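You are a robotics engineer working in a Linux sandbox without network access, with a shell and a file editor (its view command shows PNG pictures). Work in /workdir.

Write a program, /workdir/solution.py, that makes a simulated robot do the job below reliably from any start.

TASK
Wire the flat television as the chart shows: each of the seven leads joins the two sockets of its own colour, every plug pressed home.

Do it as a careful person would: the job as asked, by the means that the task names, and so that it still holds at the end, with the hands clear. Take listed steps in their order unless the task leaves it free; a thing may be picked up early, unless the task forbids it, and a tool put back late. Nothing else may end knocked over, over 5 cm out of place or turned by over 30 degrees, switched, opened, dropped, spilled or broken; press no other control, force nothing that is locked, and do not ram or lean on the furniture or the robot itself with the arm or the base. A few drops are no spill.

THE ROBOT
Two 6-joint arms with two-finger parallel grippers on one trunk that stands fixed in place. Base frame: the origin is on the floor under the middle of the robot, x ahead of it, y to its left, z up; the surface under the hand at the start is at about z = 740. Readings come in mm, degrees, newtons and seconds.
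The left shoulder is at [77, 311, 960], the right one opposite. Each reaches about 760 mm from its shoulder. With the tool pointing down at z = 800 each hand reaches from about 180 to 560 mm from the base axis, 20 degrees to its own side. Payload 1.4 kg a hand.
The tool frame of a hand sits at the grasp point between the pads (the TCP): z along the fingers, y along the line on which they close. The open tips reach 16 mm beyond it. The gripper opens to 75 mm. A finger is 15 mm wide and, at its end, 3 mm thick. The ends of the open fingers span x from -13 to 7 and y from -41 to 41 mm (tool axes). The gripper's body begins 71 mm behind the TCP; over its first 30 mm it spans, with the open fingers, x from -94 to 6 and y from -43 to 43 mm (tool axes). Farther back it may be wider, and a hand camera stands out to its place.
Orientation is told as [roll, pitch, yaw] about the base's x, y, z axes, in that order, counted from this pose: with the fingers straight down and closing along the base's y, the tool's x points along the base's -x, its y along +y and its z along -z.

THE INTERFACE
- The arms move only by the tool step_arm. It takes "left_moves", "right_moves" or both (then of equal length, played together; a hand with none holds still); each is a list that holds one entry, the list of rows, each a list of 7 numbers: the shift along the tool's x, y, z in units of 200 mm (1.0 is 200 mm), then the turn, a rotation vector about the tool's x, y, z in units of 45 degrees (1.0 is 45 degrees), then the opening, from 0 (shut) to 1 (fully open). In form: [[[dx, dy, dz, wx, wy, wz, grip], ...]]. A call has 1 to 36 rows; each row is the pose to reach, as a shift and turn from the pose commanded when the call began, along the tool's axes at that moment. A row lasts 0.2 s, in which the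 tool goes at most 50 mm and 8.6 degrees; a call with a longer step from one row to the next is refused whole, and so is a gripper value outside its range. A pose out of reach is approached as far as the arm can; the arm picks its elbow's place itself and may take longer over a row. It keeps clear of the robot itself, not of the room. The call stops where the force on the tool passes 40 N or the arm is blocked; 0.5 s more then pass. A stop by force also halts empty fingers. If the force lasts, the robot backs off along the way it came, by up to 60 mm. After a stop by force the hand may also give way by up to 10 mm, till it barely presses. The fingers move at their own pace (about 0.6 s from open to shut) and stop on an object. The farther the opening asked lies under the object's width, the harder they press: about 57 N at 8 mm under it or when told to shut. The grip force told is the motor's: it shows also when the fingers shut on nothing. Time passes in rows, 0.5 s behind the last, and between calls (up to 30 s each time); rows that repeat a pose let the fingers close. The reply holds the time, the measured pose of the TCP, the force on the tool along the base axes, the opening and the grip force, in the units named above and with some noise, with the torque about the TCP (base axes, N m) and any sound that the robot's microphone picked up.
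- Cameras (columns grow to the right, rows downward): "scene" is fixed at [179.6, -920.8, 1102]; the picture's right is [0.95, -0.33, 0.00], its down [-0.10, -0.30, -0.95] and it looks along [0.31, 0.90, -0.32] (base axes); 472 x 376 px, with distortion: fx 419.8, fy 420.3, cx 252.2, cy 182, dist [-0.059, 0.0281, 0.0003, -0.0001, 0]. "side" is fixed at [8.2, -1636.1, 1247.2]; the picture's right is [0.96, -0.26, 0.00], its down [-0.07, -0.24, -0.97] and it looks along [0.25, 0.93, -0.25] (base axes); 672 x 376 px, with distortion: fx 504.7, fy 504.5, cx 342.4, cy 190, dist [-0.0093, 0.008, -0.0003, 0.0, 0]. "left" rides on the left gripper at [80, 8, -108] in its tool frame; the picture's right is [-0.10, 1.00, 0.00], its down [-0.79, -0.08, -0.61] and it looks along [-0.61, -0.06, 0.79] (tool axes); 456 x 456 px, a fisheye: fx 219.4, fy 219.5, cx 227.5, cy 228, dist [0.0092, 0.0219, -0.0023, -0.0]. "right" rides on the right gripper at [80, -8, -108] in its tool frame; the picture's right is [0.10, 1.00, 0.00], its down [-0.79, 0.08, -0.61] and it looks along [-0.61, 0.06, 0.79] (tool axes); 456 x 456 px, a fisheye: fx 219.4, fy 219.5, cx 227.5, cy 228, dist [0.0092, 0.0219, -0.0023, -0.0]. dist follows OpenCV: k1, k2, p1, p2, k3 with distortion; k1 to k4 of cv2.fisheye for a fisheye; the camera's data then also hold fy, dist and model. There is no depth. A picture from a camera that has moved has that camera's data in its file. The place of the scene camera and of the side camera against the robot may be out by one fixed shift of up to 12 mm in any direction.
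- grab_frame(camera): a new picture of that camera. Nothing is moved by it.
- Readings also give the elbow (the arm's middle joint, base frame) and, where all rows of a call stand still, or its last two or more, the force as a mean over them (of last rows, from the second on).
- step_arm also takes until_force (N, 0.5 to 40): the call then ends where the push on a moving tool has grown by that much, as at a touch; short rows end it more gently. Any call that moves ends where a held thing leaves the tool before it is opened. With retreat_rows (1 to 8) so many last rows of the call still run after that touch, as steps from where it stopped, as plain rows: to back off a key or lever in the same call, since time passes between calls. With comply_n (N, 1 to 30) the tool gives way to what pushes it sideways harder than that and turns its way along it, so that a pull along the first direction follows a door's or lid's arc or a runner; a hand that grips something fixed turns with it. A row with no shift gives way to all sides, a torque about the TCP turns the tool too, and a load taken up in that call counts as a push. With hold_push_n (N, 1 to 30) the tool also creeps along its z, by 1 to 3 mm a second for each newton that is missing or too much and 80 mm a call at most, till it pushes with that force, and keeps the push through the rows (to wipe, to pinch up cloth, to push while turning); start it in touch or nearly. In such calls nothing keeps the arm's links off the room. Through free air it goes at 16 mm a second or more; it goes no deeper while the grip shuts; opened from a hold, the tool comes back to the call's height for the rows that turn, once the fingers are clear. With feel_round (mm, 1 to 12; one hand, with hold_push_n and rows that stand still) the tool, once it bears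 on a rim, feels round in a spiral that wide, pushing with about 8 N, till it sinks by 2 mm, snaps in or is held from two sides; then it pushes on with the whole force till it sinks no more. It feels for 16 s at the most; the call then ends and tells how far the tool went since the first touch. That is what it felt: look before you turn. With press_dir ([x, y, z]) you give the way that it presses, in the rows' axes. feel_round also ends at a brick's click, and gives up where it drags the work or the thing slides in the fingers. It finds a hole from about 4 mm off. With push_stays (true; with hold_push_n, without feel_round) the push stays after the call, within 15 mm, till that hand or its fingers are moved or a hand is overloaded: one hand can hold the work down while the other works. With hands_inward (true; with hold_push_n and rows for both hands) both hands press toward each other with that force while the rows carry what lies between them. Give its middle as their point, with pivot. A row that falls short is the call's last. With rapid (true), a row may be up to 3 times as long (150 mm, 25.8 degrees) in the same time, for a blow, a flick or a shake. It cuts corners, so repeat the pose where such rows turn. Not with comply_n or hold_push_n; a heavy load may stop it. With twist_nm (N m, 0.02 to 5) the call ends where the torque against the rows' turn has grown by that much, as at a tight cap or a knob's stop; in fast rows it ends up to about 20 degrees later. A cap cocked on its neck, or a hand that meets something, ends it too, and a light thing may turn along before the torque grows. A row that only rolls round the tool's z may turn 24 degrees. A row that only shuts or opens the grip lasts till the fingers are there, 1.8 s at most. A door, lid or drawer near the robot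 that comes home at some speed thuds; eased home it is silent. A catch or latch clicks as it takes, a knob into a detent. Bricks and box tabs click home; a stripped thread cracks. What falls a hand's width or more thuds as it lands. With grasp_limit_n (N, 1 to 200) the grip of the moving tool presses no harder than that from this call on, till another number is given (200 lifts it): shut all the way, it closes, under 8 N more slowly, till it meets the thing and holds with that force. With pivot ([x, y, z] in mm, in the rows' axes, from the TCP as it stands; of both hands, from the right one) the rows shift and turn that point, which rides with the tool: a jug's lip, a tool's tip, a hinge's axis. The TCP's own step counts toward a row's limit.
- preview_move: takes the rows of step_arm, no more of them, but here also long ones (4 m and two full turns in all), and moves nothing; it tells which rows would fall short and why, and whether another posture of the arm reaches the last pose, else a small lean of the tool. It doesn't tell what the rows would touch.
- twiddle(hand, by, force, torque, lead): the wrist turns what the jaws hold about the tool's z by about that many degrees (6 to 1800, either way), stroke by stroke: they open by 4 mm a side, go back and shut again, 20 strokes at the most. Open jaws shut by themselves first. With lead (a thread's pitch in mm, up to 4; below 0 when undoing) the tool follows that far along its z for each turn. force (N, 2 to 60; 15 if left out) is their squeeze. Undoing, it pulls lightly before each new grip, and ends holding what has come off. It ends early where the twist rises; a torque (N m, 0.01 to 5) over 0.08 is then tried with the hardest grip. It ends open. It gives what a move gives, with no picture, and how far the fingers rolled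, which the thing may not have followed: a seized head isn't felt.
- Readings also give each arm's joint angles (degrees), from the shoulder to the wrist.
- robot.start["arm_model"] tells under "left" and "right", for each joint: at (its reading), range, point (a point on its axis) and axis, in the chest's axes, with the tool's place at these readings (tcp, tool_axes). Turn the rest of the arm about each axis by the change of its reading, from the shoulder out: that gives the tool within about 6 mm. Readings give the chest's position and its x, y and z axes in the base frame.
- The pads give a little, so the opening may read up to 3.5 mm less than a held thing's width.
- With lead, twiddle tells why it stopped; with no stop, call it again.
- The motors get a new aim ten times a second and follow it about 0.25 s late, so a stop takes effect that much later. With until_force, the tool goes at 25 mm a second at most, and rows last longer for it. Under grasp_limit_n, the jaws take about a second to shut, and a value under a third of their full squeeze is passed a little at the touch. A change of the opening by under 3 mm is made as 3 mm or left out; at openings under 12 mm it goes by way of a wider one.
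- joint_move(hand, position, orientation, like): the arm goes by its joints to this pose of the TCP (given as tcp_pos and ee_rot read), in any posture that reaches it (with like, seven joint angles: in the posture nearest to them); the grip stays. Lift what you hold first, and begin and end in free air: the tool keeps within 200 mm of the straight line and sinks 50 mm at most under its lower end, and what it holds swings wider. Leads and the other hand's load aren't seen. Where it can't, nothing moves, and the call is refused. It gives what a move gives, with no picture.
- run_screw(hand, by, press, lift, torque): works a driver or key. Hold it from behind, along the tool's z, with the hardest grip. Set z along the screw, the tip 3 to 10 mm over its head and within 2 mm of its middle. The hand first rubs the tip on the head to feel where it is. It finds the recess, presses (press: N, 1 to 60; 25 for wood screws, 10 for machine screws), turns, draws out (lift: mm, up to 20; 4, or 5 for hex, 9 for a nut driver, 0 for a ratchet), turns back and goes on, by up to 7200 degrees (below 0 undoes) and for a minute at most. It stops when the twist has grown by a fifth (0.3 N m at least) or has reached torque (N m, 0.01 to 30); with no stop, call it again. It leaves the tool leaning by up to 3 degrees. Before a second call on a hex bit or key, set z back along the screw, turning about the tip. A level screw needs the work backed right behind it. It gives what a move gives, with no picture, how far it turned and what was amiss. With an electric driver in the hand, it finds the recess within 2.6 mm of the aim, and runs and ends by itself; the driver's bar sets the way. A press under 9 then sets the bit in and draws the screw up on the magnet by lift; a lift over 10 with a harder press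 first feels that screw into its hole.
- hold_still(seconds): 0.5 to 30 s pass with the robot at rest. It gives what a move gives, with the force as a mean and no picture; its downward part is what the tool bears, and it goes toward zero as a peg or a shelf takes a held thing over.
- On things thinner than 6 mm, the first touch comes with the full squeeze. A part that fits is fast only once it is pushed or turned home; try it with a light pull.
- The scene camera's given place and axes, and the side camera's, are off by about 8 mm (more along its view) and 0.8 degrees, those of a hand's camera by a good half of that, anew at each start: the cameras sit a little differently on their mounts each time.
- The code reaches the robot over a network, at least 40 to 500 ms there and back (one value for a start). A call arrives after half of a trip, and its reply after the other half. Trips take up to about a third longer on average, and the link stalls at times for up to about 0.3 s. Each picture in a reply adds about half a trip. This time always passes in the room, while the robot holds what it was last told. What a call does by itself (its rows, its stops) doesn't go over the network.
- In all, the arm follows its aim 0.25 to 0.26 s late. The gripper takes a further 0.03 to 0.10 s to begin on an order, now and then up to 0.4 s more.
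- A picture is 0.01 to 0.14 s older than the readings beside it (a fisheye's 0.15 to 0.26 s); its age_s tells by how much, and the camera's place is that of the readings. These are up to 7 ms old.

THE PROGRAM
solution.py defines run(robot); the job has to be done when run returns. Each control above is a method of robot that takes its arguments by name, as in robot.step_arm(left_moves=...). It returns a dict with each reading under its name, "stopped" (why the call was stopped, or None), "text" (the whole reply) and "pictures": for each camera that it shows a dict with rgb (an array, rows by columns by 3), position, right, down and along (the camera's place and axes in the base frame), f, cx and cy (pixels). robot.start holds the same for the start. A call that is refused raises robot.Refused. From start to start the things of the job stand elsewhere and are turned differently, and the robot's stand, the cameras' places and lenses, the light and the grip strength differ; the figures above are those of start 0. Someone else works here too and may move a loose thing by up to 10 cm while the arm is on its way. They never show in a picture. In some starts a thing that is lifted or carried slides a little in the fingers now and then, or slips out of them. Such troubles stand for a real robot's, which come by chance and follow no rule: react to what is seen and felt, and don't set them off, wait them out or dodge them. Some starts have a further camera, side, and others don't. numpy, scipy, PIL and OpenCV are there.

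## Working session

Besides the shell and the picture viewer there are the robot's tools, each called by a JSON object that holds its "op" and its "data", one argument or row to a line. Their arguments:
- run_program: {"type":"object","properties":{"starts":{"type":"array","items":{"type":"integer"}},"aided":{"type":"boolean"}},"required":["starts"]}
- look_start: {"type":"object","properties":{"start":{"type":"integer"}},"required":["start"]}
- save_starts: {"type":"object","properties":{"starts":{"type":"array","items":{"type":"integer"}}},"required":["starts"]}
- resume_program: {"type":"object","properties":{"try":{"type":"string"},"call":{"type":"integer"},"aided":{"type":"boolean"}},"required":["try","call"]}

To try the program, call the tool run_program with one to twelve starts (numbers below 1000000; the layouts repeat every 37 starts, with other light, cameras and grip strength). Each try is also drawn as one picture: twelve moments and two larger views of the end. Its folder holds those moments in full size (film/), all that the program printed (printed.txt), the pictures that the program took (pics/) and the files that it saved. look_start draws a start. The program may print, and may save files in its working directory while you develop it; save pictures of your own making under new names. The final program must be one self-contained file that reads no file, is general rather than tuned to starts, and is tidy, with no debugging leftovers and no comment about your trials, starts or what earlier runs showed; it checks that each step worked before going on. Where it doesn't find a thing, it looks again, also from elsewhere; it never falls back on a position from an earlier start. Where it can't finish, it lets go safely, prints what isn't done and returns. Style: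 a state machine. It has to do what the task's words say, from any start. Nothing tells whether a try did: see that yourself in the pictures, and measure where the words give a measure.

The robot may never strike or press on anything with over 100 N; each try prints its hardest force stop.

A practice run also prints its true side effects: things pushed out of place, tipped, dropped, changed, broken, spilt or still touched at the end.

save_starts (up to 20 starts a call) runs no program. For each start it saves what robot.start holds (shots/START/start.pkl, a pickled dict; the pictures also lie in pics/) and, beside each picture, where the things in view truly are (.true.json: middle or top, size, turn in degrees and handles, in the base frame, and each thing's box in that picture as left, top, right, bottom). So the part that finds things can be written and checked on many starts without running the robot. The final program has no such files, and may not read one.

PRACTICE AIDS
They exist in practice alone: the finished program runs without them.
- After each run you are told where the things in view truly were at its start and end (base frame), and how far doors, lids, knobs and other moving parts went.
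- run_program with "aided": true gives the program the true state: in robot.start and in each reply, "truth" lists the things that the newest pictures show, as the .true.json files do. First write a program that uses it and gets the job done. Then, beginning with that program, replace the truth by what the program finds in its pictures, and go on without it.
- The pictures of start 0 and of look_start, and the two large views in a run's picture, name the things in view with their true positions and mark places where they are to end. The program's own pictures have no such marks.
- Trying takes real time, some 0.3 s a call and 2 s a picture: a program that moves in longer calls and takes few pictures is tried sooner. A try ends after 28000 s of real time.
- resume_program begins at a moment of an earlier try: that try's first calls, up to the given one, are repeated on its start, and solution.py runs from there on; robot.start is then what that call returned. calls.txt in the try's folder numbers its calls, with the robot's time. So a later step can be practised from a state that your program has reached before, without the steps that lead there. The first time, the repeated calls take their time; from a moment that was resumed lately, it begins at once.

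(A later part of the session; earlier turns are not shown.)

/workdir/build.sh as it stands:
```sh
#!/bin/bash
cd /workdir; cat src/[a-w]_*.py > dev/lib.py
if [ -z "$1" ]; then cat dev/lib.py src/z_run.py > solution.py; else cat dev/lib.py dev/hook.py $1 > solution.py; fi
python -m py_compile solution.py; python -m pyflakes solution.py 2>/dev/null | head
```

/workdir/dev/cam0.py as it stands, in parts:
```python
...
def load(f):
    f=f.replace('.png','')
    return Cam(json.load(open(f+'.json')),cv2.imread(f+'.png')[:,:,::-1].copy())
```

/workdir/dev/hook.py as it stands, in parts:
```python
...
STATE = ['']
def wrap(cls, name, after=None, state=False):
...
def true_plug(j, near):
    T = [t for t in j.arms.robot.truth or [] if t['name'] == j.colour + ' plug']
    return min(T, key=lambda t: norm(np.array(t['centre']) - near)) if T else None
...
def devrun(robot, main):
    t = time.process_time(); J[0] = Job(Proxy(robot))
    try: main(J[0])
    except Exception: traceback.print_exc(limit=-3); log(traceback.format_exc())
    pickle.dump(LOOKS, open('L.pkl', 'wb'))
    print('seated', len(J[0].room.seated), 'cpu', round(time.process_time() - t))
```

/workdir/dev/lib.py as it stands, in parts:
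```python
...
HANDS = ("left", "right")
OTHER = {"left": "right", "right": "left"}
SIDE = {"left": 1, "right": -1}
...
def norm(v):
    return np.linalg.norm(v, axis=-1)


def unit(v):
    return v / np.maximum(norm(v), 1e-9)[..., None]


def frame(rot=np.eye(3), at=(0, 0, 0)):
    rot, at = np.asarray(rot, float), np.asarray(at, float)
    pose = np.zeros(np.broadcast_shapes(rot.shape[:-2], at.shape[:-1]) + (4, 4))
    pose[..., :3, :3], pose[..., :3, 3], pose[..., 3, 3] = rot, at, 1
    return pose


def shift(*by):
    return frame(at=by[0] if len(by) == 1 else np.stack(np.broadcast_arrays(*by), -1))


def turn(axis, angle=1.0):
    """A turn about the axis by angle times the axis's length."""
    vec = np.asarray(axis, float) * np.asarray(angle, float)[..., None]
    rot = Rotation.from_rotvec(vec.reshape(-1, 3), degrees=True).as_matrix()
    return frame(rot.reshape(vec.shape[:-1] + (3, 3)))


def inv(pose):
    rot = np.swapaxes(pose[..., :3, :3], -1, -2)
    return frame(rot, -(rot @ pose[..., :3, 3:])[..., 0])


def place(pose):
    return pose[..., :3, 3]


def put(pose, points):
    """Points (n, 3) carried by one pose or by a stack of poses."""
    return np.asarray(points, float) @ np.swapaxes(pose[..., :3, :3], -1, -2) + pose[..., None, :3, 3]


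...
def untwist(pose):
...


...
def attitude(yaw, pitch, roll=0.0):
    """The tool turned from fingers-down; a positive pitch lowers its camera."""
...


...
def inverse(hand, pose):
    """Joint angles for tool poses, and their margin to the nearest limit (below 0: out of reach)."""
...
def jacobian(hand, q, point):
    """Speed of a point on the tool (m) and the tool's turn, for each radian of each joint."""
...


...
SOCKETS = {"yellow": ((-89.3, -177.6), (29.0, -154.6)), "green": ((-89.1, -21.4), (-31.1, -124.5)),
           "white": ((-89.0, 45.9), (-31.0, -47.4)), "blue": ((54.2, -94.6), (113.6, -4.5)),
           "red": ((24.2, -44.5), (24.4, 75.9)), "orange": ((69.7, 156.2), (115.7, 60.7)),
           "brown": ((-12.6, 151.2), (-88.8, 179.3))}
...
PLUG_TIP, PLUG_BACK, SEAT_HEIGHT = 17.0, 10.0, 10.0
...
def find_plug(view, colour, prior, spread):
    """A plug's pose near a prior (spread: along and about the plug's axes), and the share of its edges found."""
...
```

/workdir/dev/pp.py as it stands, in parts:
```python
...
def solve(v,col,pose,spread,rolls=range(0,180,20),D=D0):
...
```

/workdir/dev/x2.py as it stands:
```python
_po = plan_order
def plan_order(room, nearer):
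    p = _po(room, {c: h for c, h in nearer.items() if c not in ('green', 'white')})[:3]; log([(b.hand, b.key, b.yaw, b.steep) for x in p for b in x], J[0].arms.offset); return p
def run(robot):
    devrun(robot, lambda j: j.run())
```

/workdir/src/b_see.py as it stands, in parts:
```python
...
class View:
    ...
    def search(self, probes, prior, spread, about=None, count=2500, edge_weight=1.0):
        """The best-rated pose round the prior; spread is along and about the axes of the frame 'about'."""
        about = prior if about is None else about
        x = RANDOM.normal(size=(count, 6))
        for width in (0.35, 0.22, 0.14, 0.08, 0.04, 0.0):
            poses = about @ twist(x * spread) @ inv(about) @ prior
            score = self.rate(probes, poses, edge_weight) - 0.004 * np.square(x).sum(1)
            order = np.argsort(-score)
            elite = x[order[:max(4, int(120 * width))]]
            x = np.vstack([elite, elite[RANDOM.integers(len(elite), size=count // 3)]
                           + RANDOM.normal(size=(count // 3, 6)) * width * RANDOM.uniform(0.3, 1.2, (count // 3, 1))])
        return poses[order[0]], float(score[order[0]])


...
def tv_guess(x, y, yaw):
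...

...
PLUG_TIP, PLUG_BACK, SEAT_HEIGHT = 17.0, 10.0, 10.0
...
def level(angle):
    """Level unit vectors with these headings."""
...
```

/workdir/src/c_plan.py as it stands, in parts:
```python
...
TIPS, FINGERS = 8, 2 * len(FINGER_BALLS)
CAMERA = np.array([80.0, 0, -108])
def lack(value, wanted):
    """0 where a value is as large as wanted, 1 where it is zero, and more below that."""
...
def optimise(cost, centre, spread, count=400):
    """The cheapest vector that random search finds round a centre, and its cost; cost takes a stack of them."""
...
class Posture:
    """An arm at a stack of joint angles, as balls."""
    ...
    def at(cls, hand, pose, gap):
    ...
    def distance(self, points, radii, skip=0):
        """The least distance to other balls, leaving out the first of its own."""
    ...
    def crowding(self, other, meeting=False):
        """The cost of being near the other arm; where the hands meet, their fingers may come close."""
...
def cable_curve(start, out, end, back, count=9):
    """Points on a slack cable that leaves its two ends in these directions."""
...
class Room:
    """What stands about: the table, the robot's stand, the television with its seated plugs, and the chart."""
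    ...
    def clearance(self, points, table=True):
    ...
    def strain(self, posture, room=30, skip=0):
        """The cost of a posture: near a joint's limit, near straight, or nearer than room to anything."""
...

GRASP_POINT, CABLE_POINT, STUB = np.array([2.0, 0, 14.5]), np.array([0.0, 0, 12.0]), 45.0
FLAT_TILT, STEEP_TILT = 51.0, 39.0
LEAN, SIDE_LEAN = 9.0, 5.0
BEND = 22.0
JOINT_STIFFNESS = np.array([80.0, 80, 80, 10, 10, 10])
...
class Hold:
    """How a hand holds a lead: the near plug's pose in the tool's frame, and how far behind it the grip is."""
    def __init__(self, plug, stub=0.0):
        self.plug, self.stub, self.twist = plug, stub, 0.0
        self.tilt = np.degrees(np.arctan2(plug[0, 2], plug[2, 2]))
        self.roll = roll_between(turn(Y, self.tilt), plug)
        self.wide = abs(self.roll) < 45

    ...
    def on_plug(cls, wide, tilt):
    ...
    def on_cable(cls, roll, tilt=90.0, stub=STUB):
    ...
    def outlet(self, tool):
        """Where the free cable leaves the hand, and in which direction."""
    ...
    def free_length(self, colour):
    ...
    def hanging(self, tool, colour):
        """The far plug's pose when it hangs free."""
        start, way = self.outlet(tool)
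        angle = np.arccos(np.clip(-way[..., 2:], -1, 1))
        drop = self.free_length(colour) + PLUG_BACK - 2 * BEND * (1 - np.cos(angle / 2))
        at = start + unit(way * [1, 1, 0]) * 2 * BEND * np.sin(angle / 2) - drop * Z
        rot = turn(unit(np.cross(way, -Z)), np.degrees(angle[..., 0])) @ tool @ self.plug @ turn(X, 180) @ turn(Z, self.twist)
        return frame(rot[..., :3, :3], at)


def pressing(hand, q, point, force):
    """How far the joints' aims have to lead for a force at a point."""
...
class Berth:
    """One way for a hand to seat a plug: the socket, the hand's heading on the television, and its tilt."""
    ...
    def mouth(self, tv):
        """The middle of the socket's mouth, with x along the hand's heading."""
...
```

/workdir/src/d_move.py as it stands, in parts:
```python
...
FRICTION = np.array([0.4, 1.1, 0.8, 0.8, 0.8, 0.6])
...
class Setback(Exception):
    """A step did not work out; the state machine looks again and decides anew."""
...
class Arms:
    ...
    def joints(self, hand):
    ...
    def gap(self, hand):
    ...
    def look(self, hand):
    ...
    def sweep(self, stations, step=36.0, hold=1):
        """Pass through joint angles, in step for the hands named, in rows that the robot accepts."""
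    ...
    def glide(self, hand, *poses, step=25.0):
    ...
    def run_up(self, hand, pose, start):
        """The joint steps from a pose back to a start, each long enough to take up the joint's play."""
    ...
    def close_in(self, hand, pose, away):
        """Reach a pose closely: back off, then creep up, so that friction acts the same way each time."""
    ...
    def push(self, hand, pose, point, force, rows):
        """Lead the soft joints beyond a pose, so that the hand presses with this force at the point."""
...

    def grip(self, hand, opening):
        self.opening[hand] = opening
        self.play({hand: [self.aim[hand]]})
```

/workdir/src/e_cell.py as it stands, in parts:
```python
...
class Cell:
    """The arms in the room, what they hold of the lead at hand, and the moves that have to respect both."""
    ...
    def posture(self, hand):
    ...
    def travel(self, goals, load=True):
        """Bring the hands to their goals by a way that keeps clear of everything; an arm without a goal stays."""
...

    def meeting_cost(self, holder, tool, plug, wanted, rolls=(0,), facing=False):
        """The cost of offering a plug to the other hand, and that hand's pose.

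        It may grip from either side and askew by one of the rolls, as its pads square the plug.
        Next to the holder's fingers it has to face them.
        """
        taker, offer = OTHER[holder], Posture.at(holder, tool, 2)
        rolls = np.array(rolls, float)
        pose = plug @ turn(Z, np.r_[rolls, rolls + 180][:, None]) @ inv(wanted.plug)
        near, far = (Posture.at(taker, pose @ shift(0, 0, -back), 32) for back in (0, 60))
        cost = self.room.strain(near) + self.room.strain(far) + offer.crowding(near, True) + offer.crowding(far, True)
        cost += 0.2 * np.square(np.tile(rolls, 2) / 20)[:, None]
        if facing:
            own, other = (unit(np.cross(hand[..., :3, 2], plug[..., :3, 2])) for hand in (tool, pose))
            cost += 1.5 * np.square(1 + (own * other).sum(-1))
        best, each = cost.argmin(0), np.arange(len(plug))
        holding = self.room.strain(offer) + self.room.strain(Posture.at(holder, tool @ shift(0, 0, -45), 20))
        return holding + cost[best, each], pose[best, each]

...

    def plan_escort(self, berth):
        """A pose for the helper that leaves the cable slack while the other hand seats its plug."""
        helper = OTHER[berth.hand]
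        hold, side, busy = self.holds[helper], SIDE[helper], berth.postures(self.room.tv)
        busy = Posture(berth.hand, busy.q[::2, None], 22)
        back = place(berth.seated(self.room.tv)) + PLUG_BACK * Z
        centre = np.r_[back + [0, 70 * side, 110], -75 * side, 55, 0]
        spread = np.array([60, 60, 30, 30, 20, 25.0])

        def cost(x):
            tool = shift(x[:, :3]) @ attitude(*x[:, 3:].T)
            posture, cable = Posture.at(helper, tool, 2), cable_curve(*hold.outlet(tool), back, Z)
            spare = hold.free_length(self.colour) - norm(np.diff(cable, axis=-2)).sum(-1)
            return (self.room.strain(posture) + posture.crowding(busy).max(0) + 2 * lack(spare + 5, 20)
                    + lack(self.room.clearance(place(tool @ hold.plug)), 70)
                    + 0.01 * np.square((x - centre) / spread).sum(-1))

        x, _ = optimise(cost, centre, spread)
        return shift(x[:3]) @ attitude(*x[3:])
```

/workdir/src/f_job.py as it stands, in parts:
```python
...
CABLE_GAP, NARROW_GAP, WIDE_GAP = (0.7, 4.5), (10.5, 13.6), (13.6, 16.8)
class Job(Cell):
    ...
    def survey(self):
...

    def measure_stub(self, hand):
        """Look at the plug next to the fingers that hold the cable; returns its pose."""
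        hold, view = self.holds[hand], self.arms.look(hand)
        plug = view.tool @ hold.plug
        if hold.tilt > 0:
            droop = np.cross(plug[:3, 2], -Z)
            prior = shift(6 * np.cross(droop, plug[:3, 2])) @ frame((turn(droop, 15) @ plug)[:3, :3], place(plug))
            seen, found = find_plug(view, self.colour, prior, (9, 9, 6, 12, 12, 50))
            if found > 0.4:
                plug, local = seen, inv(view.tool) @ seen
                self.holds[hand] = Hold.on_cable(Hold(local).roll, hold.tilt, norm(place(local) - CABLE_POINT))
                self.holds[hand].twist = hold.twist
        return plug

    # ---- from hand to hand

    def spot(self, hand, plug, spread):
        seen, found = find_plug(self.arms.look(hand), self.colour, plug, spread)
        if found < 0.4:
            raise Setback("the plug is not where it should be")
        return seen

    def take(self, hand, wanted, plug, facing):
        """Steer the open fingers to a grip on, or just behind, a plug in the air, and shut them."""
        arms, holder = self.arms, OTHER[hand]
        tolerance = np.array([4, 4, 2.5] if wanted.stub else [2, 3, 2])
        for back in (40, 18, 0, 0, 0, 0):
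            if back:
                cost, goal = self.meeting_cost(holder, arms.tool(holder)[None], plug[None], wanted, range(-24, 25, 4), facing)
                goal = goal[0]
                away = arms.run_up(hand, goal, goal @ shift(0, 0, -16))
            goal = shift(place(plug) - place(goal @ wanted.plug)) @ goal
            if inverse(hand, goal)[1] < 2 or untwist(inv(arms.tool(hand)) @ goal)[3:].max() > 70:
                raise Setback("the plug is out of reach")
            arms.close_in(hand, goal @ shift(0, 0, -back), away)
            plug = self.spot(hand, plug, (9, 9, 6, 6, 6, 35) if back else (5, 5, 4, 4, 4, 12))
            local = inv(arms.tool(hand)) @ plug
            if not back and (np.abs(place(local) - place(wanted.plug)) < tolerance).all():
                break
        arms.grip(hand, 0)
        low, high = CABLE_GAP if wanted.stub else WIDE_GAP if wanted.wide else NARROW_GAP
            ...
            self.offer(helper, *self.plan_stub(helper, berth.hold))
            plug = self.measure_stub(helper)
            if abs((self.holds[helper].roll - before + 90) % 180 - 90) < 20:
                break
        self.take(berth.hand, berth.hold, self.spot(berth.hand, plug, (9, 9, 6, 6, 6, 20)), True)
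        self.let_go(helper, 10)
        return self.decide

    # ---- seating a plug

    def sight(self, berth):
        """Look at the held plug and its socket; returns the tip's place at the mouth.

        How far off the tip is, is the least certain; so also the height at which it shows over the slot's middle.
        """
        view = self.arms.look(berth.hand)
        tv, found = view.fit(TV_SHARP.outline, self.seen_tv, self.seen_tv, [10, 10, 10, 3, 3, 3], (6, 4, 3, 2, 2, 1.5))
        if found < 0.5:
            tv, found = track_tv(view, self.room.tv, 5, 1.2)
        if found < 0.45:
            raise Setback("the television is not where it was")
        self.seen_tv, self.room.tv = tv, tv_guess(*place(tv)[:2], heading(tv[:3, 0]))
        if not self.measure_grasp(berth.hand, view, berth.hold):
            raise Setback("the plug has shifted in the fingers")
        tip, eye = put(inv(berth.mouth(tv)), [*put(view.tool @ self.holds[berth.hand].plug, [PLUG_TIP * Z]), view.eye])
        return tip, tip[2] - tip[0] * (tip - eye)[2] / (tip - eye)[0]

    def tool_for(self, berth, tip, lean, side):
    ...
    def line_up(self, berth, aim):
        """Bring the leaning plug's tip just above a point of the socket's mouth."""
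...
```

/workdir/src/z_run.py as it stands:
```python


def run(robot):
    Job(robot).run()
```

```bash
cd /workdir && cp -r src dev/src_021 && python - <<'E'
import re
def sub(f,a,b):
    s=open(f).read(); assert s.count(a)==1,(f,a[:50],s.count(a)); open(f,'w').write(s.replace(a,b))
def between(f,a,b,new):
    s=open(f).read(); i=s.index(a); j=s.index(b,i) if b else len(s); open(f,'w').write(s[:i]+new+s[j:])
open('/workdir/dev/ed.py','w').write('''def sub(f,a,b):
    f='/workdir/src/'+f if '/' not in f else f
    s=open(f).read(); assert s.count(a)==1,(f,a[:60],s.count(a)); open(f,'w').write(s.replace(a,b))
def between(f,a,b,new):
    f='/workdir/src/'+f if '/' not in f else f
    s=open(f).read(); assert s.count(a)==1,(f,a[:60],s.count(a)); i=s.index(a); j=s.index(b,i) if b else len(s); open(f,'w').write(s[:i]+new+s[j:])
''')
# bounded search
sub('src/b_see.py','''        for width in (0.35, 0.22, 0.14, 0.08, 0.04, 0.0):
            poses = about''','''        for width in (0.35, 0.22, 0.14, 0.08, 0.04, 0.0):
            x = np.clip(x, -3.2, 3.2)
            poses = about''')
sub('src/c_plan.py','''        self.plug, self.stub, self.twist = plug, stub, 0.0
''','''        self.plug, self.seen, self.stub = plug, plug, stub
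''')
sub('src/c_plan.py',''' @ turn(X, 180) @ turn(Z, self.twist)''',''' @ turn(X, 180)''')
between('src/e_cell.py','    def meeting_cost(','    def plan_escort','''    def meeting(self, holder, tool, plug, wanted, rolls, hanging):
        """For a stack of offers of a plug to the other hand: the costs, and that hand's poses.

        It may grip from either side and askew by one of the rolls, as its pads square the plug.
        It has to keep off a hanging cable; next to the holder's fingers it has to face them.
        """
        taker, offer = OTHER[holder], Posture.at(holder, tool, 2)
        rolls = np.array(rolls, float)
        pose = plug @ turn(Z, np.r_[rolls, rolls + 180][:, None]) @ inv(wanted.plug)
        near, far = (Posture.at(taker, pose @ shift(0, 0, -back), TAKE_GAP) for back in (0, 60))
        cost = self.room.strain(near) + self.room.strain(far) + offer.crowding(near, True) + offer.crowding(far, True)
        cost += 0.2 * np.square(np.tile(rolls, 2) / 20)[:, None]
        if hanging:
            cable = cable_curve(*self.holds[holder].outlet(tool), place(plug) - PLUG_BACK * plug[..., :3, 2], -plug[..., :3, 2])
            cost += lack(near.distance(cable, 0, FINGERS), 20) + 0.5 * lack(offer.distance(cable[:, 2:], 0, FINGERS), 20)
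        else:
            own, other = (unit(np.cross(hand[..., :3, 2], plug[..., :3, 2])) for hand in (tool, pose))
            cost += 1.5 * np.square(1 + (own * other).sum(-1))
        best, each = cost.argmin(0), np.arange(len(plug))
        holding = self.room.strain(offer) + self.room.strain(Posture.at(holder, tool @ shift(0, 0, -45), 20))
        return holding + cost[best, each], pose[best, each]

    def plan_hanging(self, holder, wanted, seen):
        """Poses of the holder, of the plug that hangs from it, and of the hand that grips there.

        Once the plug has been seen, the holder only shifts and turns about the vertical, which leaves it hanging so.
        """
        hold, side, now = self.holds[holder], SIDE[holder], self.arms.tool(holder)
        if seen is None:
            centre, spread = np.array([350, 40 * side, 1050, -75 * side, 45, 0]), np.array([50, 80, 30, 35, 20, 50.0])
        else:
            centre, spread = np.r_[place(now), 0], np.array([50, 80, 30, 45.0])

        def rate(x):
            if seen is None:
                tool = shift(x[:, :3]) @ attitude(*x[:, 3:].T)
                plug = hold.hanging(tool, self.colour)
            else:
                tool = shift(x[:, :3]) @ turn(Z, x[:, 3]) @ frame(now[:3, :3])
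                plug = tool @ seen
            cost, pose = self.meeting(holder, tool, plug, wanted, (0,) if seen is None else (-15, 0, 15), True)
            cost += lack(self.room.clearance(place(plug)), 115) + 0.01 * np.square((x - centre) / spread).sum(-1)
            return cost + (seen is None) * 0.25 * lack(1 - hold.outlet(tool)[1][:, 2], 1), tool, plug, pose

        x, _ = optimise(lambda x: rate(x)[0], centre, spread, 500)
        return (part[0] for part in rate(x[None]))

    def plan_stub(self, holder, wanted, seen):
        """Poses of the holder, of the plug next to its fingers, and of the hand that grips that plug."""
        hold, side, anchors = self.holds[holder], SIDE[holder], self.anchors()
        centre = np.r_[anchors[0] + 100 * Z if anchors else (370, 0, 1040), -80 * side, 75, 0]
        spread = np.array([60, 60, 25, 25, 18, 55.0])
        askew = np.clip(((wanted.roll - hold.roll + 90) % 180 - 90) / 3, -20, 20)
        now = self.arms.tool(holder)

        def rate(x):
            tool = shift(x[:, :3]) @ attitude(*x[:, 3:].T)
            plug = tool @ (hold.plug if seen is None else hold.seen)
            cost, pose = self.meeting(holder, tool, plug, wanted, (askew,), False)
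            hanging = place(hold.hanging(tool, self.colour))
            cable = cable_curve(*hold.outlet(tool), anchors[0] if anchors else hanging, Z)
            if anchors:
                spare = hold.free_length(self.colour) - norm(np.diff(cable, axis=-2)).sum(-1)
                cost += 2 * lack(spare + 10, 20) + 0.05 * np.square((spare - 10) / 30)
            else:
                cost += lack(self.room.clearance(hanging), 90)
            eye = put(pose, [CAMERA - 20 * Z])
            sight = eye + np.linspace(0, 0.8, 7)[:, None] * (place(plug)[:, None] - eye)
            cost += 0.6 * lack(norm(cable[:, 2:, None] - sight[:, None]).min((1, 2)), 35)
            cost += 0.3 * lack(Posture.at(OTHER[holder], pose, TAKE_GAP).distance(cable[:, 3:], 2), 20)
            cost += 0.3 * lack(Posture.at(holder, tool, 2).distance(cable[:, 3:], 2), 12)
            cost += (seen is not None) * 0.1 * np.square(tool[:, :3, :3] - now[:3, :3]).sum((1, 2))
            return cost + 0.005 * np.square((x - centre) / spread).sum(-1), tool, plug, pose

        x, _ = optimise(lambda x: rate(x)[0], centre, spread, 700)
        return (part[0] for part in rate(x[None]))

''')
sub('src/c_plan.py','BEND = 22.0','BEND, TAKE_GAP = 25.0, 48.0')
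E
./build.sh dev/x2.py; cat > dev/tp.py <<'E'
from u import *
import types
class FA:
    def __init__(s): s.t={}
    def tool(s,h): return s.t[h]
c=Cell.__new__(Cell); c.room=Room(); c.arms=FA(); c.colour='blue'
rng=np.random.default_rng(1); out=[]
for i in range(30):
    h=HANDS[i%2]; c.room.tv=tv_guess(rng.uniform(305,490),rng.uniform(-28,155),0)
    kind=i%3
    c.holds={h:Hold.on_cable(rng.uniform(-90,90),90 if i%5 else -90) if i%7 else Hold.on_plug(False,51)}
    w=Hold.on_cable(90) if kind==0 else Hold.on_plug(kind==1,51)
    c.arms.t[h]=np.eye(4); t0=time.process_time()
    cost,tool,plug,pose=c.plan_hanging(h,w,None); c.arms.t[h]=tool
    bend=np.degrees(np.arccos(-c.holds[h].outlet(tool)[1][2]))
    ax=level(rng.uniform(0,360))*rng.uniform(0,38)
    p=shift(rng.normal(size=3)*[12,12,15]+10*Z+place(plug))@turn(ax)@frame(plug[:3,:3])@turn(Z,rng.uniform(-90,90))
    c0,_=c.meeting(h,tool[None],p[None],w,range(-24,25,4),True)
    c2,tool2,plug2,pose2=c.plan_hanging(h,w,inv(tool)@p)
    print(i,kind,round(c.holds[h].tilt),f'{cost:.2f} bend {bend:.0f}',place(tool).round(),f'tilt {norm(ax):.0f} now {c0[0]:.2f} replan {c2:.2f} t {time.process_time()-t0:.1f}')
E
cd dev && python tp.py
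```

```text
0 0 51 0.09 bend 101 [ 362.   35. 1098.] tilt 36 now 167.12 replan 2.14 t 1.2
1 1 90 0.08 bend 113 [ 335.  -36. 1064.] tilt 13 now 0.00 replan 0.00 t 1.0
2 2 90 0.06 bend 109 [ 350.   32. 1068.] tilt 11 now 0.86 replan 0.19 t 1.1
3 0 90 0.04 bend 97 [ 356.  -77. 1071.] tilt 20 now 0.19 replan 0.41 t 1.0
4 1 90 0.04 bend 95 [ 346.   42. 1070.] tilt 2 now 0.03 replan 0.03 t 1.1
5 2 -90 0.03 bend 61 [ 353.  -93. 1080.] tilt 6 now 0.01 replan 0.00 t 1.0
6 0 90 0.04 bend 97 [ 362.   61. 1072.] tilt 33 now 449.70 replan 0.12 t 1.1
7 1 51 0.15 bend 126 [ 363.  -34. 1087.] tilt 11 now 0.22 replan 0.21 t 1.0
8 2 90 0.04 bend 91 [ 351.   26. 1071.] tilt 22 now 26.97 replan 0.39 t 1.1
9 0 90 0.04 bend 97 [ 365.  -87. 1072.] tilt 8 now 58.68 replan 0.02 t 1.1
10 1 -90 0.02 bend 45 [ 341.   49. 1082.] tilt 15 now 6.33 replan 3.54 t 1.1
11 2 90 0.06 bend 109 [ 332.  -37. 1069.] tilt 16 now 0.07 replan 0.11 t 1.1
12 0 90 0.04 bend 94 [ 355.   64. 1074.] tilt 10 now 0.00 replan 0.00 t 1.1
13 1 90 0.04 bend 97 [ 347.  -25. 1072.] tilt 17 now 0.00 replan 0.00 t 1.1
14 2 51 0.08 bend 100 [ 344.   32. 1097.] tilt 8 now 0.00 replan 0.00 t 1.2
15 0 -90 0.05 bend 51 [ 429.  -16. 1082.] tilt 23 now 0.00 replan 0.00 t 1.1
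16 1 90 0.08 bend 120 [ 356.   32. 1065.] tilt 30 now 1.19 replan 1.11 t 1.2
17 2 90 0.07 bend 114 [ 331.  -40. 1052.] tilt 5 now 0.54 replan 0.55 t 1.1
18 0 90 0.04 bend 95 [ 354.   75. 1075.] tilt 26 now 84.54 replan 0.06 t 1.1
19 1 90 0.08 bend 122 [ 349.  -32. 1064.] tilt 24 now 8.15 replan 2.30 t 1.1
20 2 -90 0.04 bend 36 [ 285.   55. 1082.] tilt 17 now 1.88 replan 0.01 t 1.1
21 0 51 0.09 bend 103 [ 300.  -64. 1089.] tilt 23 now 0.20 replan 0.01 t 1.1
22 1 90 0.05 bend 93 [ 342.   43. 1070.] tilt 5 now 8.00 replan 1.29 t 1.1
23 2 90 0.06 bend 109 [ 347.  -49. 1067.] tilt 11 now 0.44 replan 0.48 t 1.1
24 0 90 0.04 bend 100 [ 350.   60. 1074.] tilt 1 now 323.78 replan 0.02 t 1.1
25 1 -90 0.01 bend 47 [ 323.  -43. 1072.] tilt 27 now 12.81 replan 14.41 t 1.1
26 2 90 0.08 bend 119 [ 349.   51. 1065.] tilt 36 now 0.13 replan 0.13 t 1.1
27 0 90 0.04 bend 97 [ 375.  -44. 1069.] tilt 23 now 0.01 replan 0.00 t 1.0
28 1 51 0.15 bend 128 [ 341.   48. 1086.] tilt 1 now 0.14 replan 0.01 t 1.1
29 2 90 0.08 bend 122 [ 347.  -43. 1065.] tilt 18 now 5.06 replan 0.17 t 1.0
```

```bash
cd /workdir/dev && python - <<'E'
from ed import *
between('e_cell.py','    def plan_hanging(','    def plan_stub','''    def plan_hanging(self, holder, wanted, seen):
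        """Poses of the holder, of the plug that hangs from it, and of the hand that grips there.

        Once the plug has been seen, the holder rather turns about the vertical alone, which leaves it hanging so.
        """
        hold, side = self.holds[holder], SIDE[holder]
        base, drift = shift(350, 40 * side, 1050) @ attitude(-75 * side, 45), np.eye(4)
        spread = np.array([50, 80, 30, 45, 20, 50.0])
        if seen is not None:
            base = self.arms.tool(holder)
            drift, spread[4:] = inv(hold.hanging(base, self.colour)) @ base @ seen, (8, 12)

        def rate(x):
            tool = (shift(place(base) + x[:, :3]) @ turn(Z, x[:, 3]) @ frame(base[:3, :3])
                    @ turn(Y, x[:, 4]) @ turn(Z, x[:, 5]))
            plug = hold.hanging(tool, self.colour) @ drift
            cost, pose = self.meeting(holder, tool, plug, wanted, (0,) if seen is None else (-15, 0, 15), True)
            cost += lack(self.room.clearance(place(plug)), 115) + 0.25 * lack(1 - hold.outlet(tool)[1][:, 2], 1)
            return cost + 0.01 * np.square(x / spread).sum(-1), tool, plug, pose

        x, _ = optimise(lambda x: rate(x)[0], np.zeros(6), spread, 700)
        return (part[0] for part in rate(x[None]))

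''')
E
cd ..; ./build.sh dev/x2.py; cd dev; python tp.py | awk '{print $1,$2,$3,$(NF-6),$(NF-4),$(NF-2),$NF}' | paste - - -
```

```text
0 0 51 36 182.13 0.28 1.6	1 1 90 13 0.00 0.04 1.6	2 2 90 11 1.83 0.08 1.4
3 0 90 20 0.25 0.15 1.5	4 1 90 2 0.02 0.02 1.5	5 2 -90 6 0.00 0.00 1.4
6 0 90 33 474.40 0.10 1.5	7 1 51 11 0.15 0.14 1.2	8 2 90 22 36.63 0.25 1.6
9 0 90 8 94.16 0.03 1.4	10 1 -90 15 6.92 2.49 1.5	11 2 90 16 0.08 0.04 1.4
12 0 90 10 0.00 0.00 1.5	13 1 90 17 0.00 0.00 1.4	14 2 51 8 0.00 0.00 1.5
15 0 -90 23 0.00 0.00 1.4	16 1 90 30 0.61 0.17 1.5	17 2 90 5 0.60 0.20 1.5
18 0 90 26 66.35 0.07 1.5	19 1 90 24 0.68 0.17 1.5	20 2 -90 17 1.78 0.01 1.5
21 0 51 23 0.20 0.05 1.5	22 1 90 5 7.36 0.16 1.5	23 2 90 11 0.57 0.11 1.5
24 0 90 1 24.59 0.03 1.4	25 1 -90 27 9.36 7.26 1.5	26 2 90 36 0.12 0.09 1.5
27 0 90 23 0.29 0.01 1.6	28 1 51 1 0.08 0.01 1.4	29 2 90 18 1.45 0.00 1.6
```

```bash
cd /workdir/dev && python - <<'E'
from ed import *
between('e_cell.py','    def plan_hanging(','    def plan_stub','''    def plan_hanging(self, holder, wanted, seen):
        """The cost, and poses of the holder, of the plug that hangs from it, and of the hand that grips there.

        Once the plug has been seen, the holder rather turns about the vertical alone, which leaves it hanging so.
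        """
        hold, side, now = self.holds[holder], SIDE[holder], self.arms.tool(holder)
        drift = np.eye(4) if seen is None else inv(hold.hanging(now, self.colour)) @ now @ seen

        def best_near(base, spread):
            def rate(x):
                tool = (shift(place(base) + x[:, :3]) @ turn(Z, x[:, 3]) @ frame(base[:3, :3])
                        @ turn(Y, x[:, 4]) @ turn(Z, x[:, 5]))
                plug = hold.hanging(tool, self.colour) @ drift
                cost, pose = self.meeting(holder, tool, plug, wanted, (0,) if seen is None else (-15, 0, 15), True)
                cost += lack(self.room.clearance(place(plug)), 115) + 0.25 * lack(1 - hold.outlet(tool)[1][:, 2], 1)
                return cost + 0.01 * np.square(x / spread).sum(-1), tool, plug, pose

            x, _ = optimise(lambda x: rate(x)[0], np.zeros(6), spread, 600)
            return [part[0] for part in rate(x[None])]

        if seen is not None:
            plan = best_near(now, np.array([50, 80, 30, 45, 8, 12.0]))
            if plan[0] < 0.8:
                return plan
        return best_near(shift(350, 40 * side, 1050) @ attitude(-75 * side, 45), np.array([50, 80, 30, 45, 20, 50.0]))

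''')
sub('e_cell.py','''"""Poses of the holder, of the plug next''','''"""The cost, and poses of the holder, of the plug next''')
sub('e_cell.py','''        x, _ = optimise(lambda x: rate(x)[0], centre, spread, 700)
        return (part[0] for part in rate(x[None]))''','''        x, _ = optimise(lambda x: rate(x)[0], centre, spread, 700)
        return [part[0] for part in rate(x[None])]''')
between('f_job.py','    def measure_stub(','    # ---- seating a plug','''    def measure_stub(self, hand):
        """Look at the plug next to the fingers that hold the cable; returns its pose."""
        hold, view = self.holds[hand], self.arms.look(hand)
        plug = view.tool @ hold.plug
        if hold.tilt > 0:
            droop = np.cross(plug[:3, 2], -Z)
            prior = shift(6 * np.cross(droop, plug[:3, 2])) @ frame((turn(droop, 15) @ plug)[:3, :3], place(plug))
            seen, found = find_plug(view, self.colour, prior, (9, 9, 6, 12, 12, 50))
            if found > 0.4:
                plug, local = seen, inv(view.tool) @ seen
                self.holds[hand] = Hold.on_cable(Hold(local).roll, hold.tilt, norm(place(local) - CABLE_POINT))
                self.holds[hand].seen = local
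        return plug

    # ---- from hand to hand

    def spot(self, hand, plug, spread, least=0.4):
        seen, found = find_plug(self.arms.look(hand), self.colour, plug, spread)
        if found < least:
            raise Setback("the plug is not where it should be")
        return seen

    def meet(self, holder, wanted, hanging):
        """Bring the hands together till the free one is just short of its grip; returns the plug's pose."""
        arms, hand, seen = self.arms, OTHER[holder], None
        arms.opening[hand] = TAKE_GAP
        for _ in range(5):
            cost, tool, plug, goal = (self.plan_hanging if hanging else self.plan_stub)(holder, wanted, seen)
            if cost > 4:
                break
            self.travel({holder: tool, hand: goal @ shift(0, 0, -70)})
            arms.robot.hold_still(seconds=1.5)
            plug = self.spot(hand, plug, (18, 18, 18, 14, 14, 60), 0.3) if hanging else self.measure_stub(holder)
            goal = shift(place(plug) - place(goal @ wanted.plug)) @ goal @ shift(0, 0, -40)
            if Posture.at(hand, goal, TAKE_GAP).crowding(self.posture(holder), True) < 1 < inverse(hand, goal)[1]:
                arms.glide(hand, goal)
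                plug = self.spot(hand, plug, (9, 9, 6, 12, 12, 60) if hanging else (9, 9, 6, 6, 6, 20))
            reach, goal = self.grasp_pose(hand, wanted, plug, hanging)
            if reach < cost + 1 and norm(untwist(inv(arms.tool(hand)) @ goal)[3:]) < 40:
                return plug
            seen = inv(arms.tool(holder)) @ plug
        raise Setback("the hands cannot meet at the plug")

    def grasp_pose(self, hand, wanted, plug, hanging):
        holder = OTHER[hand]
        costs, poses = self.meeting(holder, self.arms.tool(holder)[None], plug[None], wanted, range(-24, 25, 4), hanging)
        return costs[0], poses[0]

    def take(self, hand, wanted, hanging):
        """Steer the open fingers to a grip on, or just behind, a plug that the other hand offers, and shut them."""
        arms = self.arms
        plug = self.meet(OTHER[hand], wanted, hanging)
        goal = self.grasp_pose(hand, wanted, plug, hanging)[1]
        tolerance = np.array([4, 5, 2.5] if wanted.stub else [2, 3, 2])
        for back in (30, 14, 0, 0, 0, 0):
            better = self.grasp_pose(hand, wanted, plug, hanging)[1]
            if back and norm(untwist(inv(goal) @ better)[3:]) < 30:
                goal = better
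            goal = shift(place(plug) - place(goal @ wanted.plug)) @ goal
            if inverse(hand, goal)[1] < 2:
                raise Setback("the plug is out of reach")
            arms.close_in(hand, goal @ shift(0, 0, -back), arms.run_up(hand, goal, goal @ shift(0, 0, -16)))
            plug = self.spot(hand, plug, (7, 7, 5, 6, 6, 25) if back else (5, 5, 4, 4, 4, 12))
            local = inv(arms.tool(hand)) @ plug
            miss = norm((place(local) - place(wanted.plug)) / tolerance)
            if not back and miss < 1.2:
                break
        if miss > 3.5:
            raise Setback("the plug gives way to the fingers")
        arms.grip(hand, 0)
        low, high = CABLE_GAP if wanted.stub else WIDE_GAP if wanted.wide else NARROW_GAP
        if low < arms.gap(hand) < high:
            if wanted.stub:
                self.holds[hand] = Hold.on_cable(Hold(local).roll)
                return
            self.holds[hand] = Hold(local)
            if self.measure_grasp(hand, arms.look(hand), wanted, 1.0):
                return
        self.let_go(hand, TAKE_GAP)
        raise Setback("the grip did not close well")

    def measure_grasp(self, hand, view, wanted, doubt):
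        """Find how the plug sits in the fingers; returns whether it can be seated like that.

        Its distance from the camera and its tilt show poorly, so they only change as far as they are in doubt.
        """
        hold = self.holds[hand]
        spread = (doubt, 0.5, 2, 0.7, 2 * doubt, 0.7) if wanted.wide else (0.5, doubt, 2, 2 * doubt, 0.7, 0.7)
        prior = shift(place(hold.plug) * [1, 0, 1]) @ turn(Y, hold.tilt) @ turn(Z, 0 if wanted.wide else 90)
        plug, found = find_plug(view, self.colour, view.tool @ prior, spread)
        if doubt < 1 and (found < 0.4 or norm(place(plug) - place(view.tool @ prior)) > 2):
            return self.measure_grasp(hand, view, wanted, 3.0)
        if found < 0.35:
            return False
        self.holds[hand] = hold = Hold(inv(view.tool) @ plug)
        error = place(inv(wanted.plug) @ hold.plug)
        return -4 < error[2] < 6 and norm(error[:2]) < 7 and abs(hold.tilt - wanted.tilt) < 13

    def let_go(self, hand, opening):
        """Open a hand and draw it back."""
        self.holds.pop(hand, None)
        self.arms.grip(hand, opening)
        tool = self.arms.tool(hand)
        self.arms.glide(hand, tool @ shift(0, 0, -20), tool @ shift(0, 0, -45), step=15)

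    def hand_over(self):
        """The free hand pinches the cable above the hanging plug; a hand that only held the cable lets go."""
        (holder, hold), = self.holds.items()
        first, second = self.plan[0]
        self.take(OTHER[holder], Hold.on_cable((first if first.steep and hold.stub else second).hold.roll), True)
        if hold.stub:
            self.let_go(holder, 24)
        self.measure_stub(OTHER[holder])
        return self.decide

    def take_hanging(self):
        berth = self.berth()
        self.take(berth.hand, berth.hold, True)
        return self.decide

    def take_stub(self):
        """The inserter takes the plug next to the helper's fingers, and the helper lets go."""
        berth = self.berth()
        self.take(berth.hand, berth.hold, False)
        self.let_go(OTHER[berth.hand], 10)
        return self.decide

''')
sub('f_job.py','self.measure_grasp(berth.hand, view, berth.hold)','self.measure_grasp(berth.hand, view, berth.hold, 0.05)')
sub('c_plan.py','np.array([0.0, 0, 12.0]), 45.0','np.array([0.0, 0, 11.0]), 45.0')
sub('d_move.py','''    def grip(self''','''    def yielding(self, hand, point, by):
        """The joint steps that shift a point on the tool with the least effort, so mostly by the soft wrist."""
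        speeds = jacobian(hand, self.joints(hand), point)[:3]
        soft = speeds.T / JOINT_STIFFNESS[:, None]
        return np.degrees(soft @ np.linalg.solve(speeds @ soft, by / 1000))

    def grip(self''')
E
cat > x3.py <<'E'
import os
def trial(j, b, aim, lean, side, F, A, dx):
    global LEAN, SIDE_LEAN
    LEAN, SIDE_LEAN = lean, side
    arms, hand = j.arms, b.hand
    j.line_up(b, aim); first = j.last
    axes = b.mouth(j.seen_tv)[:3, :3]
    tool, q = arms.tool(hand), arms.joints(hand); point = put(tool @ j.holds[hand].plug, [PLUG_TIP * Z])[0]
    lat = arms.yielding(hand, point, axes[:, 1]); load = pressing(hand, q, point, -F * Z)
    last, centre, out = np.zeros(6), -first[0][1], []
    for k in range(8):
        y = 0 if k == 0 else A * (-1) ** k
        d = inverse(hand, shift(axes @ [dx * k, 0, 1 - first[0][2]]) @ tool)[0] - q + lat * (y + centre)
        goal = q + d + FRICTION * np.tanh((d - last) / 0.2) + load; last = d
        arms.sweep({hand: list(np.linspace(arms.aim[hand] - arms.sag[hand], goal, 4)[1:])}, hold=1)
        tip, h = j.sight(b); centre -= 0.4 * (tip[1] - y)
        t = true_plug(j, point); out.append(f'{tip[1]:4.1f}/{h:4.1f}/{t["centre"][2] - 793:2.0f}')
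    print(b.key[0][:3] + str(b.key[1]), b.yaw, f'L{lean} S{side} F{F} A{A} |', ' '.join(f'{v:.1f}' for v in first[0]), '|', ' '.join(out), f'| x {tip[0]:.1f}', 'snap' * ('snap' in arms.heard), file=open('trials.txt', 'a'))
    arms.push(hand, arms.tool(hand), point, 0 * Z, 2)
    t = arms.tool(hand); arms.glide(hand, shift(0, 0, 12) @ t, shift(0, 0, 35) @ t, step=8)
wrap(Job, 'sight', lambda s, r, b: setattr(s, 'last', r))
def main(j):
    j.survey(); rng = np.random.default_rng(int(abs(j.room.tv[0, 3]) * 100))
    start = int(os.getcwd().split('start')[-1]) if 'start' in os.getcwd() else int(rng.integers(100))
    colour, hand, wide = CASES[int(np.argmin([norm(place(j.room.tv)[:2] - c) for c in TVS]))]
    berths = [Berth(hand, c, i, yaw, FLAT_TILT) for c in SOCKETS for i in (0, 1) for yaw in ((0,) if wide else (-90, 90))]
    berths = [b for b in berths if b.cost(j.room) < 0.4]; rng.shuffle(berths)
    j.plan = [(Berth(hand, colour, 0, berths[0].yaw, FLAT_TILT), Berth(hand, colour, 1, 90, FLAT_TILT))]
    state = j.decide
    while state != j.seat and j.setbacks < 5:
        try: state = state()
        except Setback as e: print(e); j.setbacks += 1; state = j.decide
    STATE[0] = 'x'
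    for n in range(12):
        b = berths[n % len(berths)]; j.seen_tv = j.room.tv
        j.travel({hand: j.tool_for(b, 35 * Z, 9, 5), OTHER[hand]: j.plan_escort(b)}); j.sight(b)
        trial(j, b, np.array([-4., 0, 0]), *((9, 5), (14, 5), (14, 0))[n % 3], (5, 8)[n % 2], 2.5, 2.0)
def run(robot): devrun(robot, main)
E
python - <<'E'
import json,glob
for s in range(20):
    T={}
    for f in glob.glob(f'/workdir/shots/{s}/pics/*true.json'):
        for t in json.load(open(f))['things']: T.setdefault(t['name'],t)
    print(s,[(n,t['centre'][:2],t.get('yaw')) for n,t in T.items() if 'lead' not in n and 'plug' not in n][:3])
E
```

```text
0 []
1 []
2 []
3 []
4 []
5 []
6 []
7 []
8 []
9 []
10 []
11 []
12 []
13 []
14 []
15 []
16 []
17 []
18 []
19 []
```

```bash
cd /workdir/dev && python - <<'E'
import json,glob
from ed import *
K={}
for s in range(20):
    P=[]
    for f in glob.glob(f'/workdir/shots/{s}/pics/*true.json'):
        P+=[(t['name'][:3],*t['centre'][:2]) for t in json.load(open(f))['things'] if 'plug' in t['name']]
    K[s]=sorted(set(P))
s=open('hook.py').read()
if 'LAYOUTS' not in s:
    s+='LAYOUTS = '+repr({k:[(a,int(b),int(c)) for a,b,c in v] for k,v in K.items()})+'''
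def layout(robot):
    mine = {(t['name'][:3], int(t['centre'][0]), int(t['centre'][1])) for t in robot.start.get('truth') or []}
    return max(LAYOUTS, key=lambda k: len(mine & set(LAYOUTS[k])))
'''
    open('hook.py','w').write(s)
sub('./x3.py','''    start = int(os.getcwd().split('start')[-1]) if 'start' in os.getcwd() else int(rng.integers(100))
    colour, hand, wide = CASES[int(np.argmin([norm(place(j.room.tv)[:2] - c) for c in TVS]))]
''','''    colour, hand, wide = CASES[layout(j.arms.robot)]
''')
sub('./x3.py','import os\n',"CASES = {2: ('red', 'left', False), 6: ('blue', 'right', False), 17: ('orange', 'left', True), 9: ('yellow', 'right', True)}\n")
E
cd ..; ./build.sh dev/x3.py
```

```text
(no output)
```

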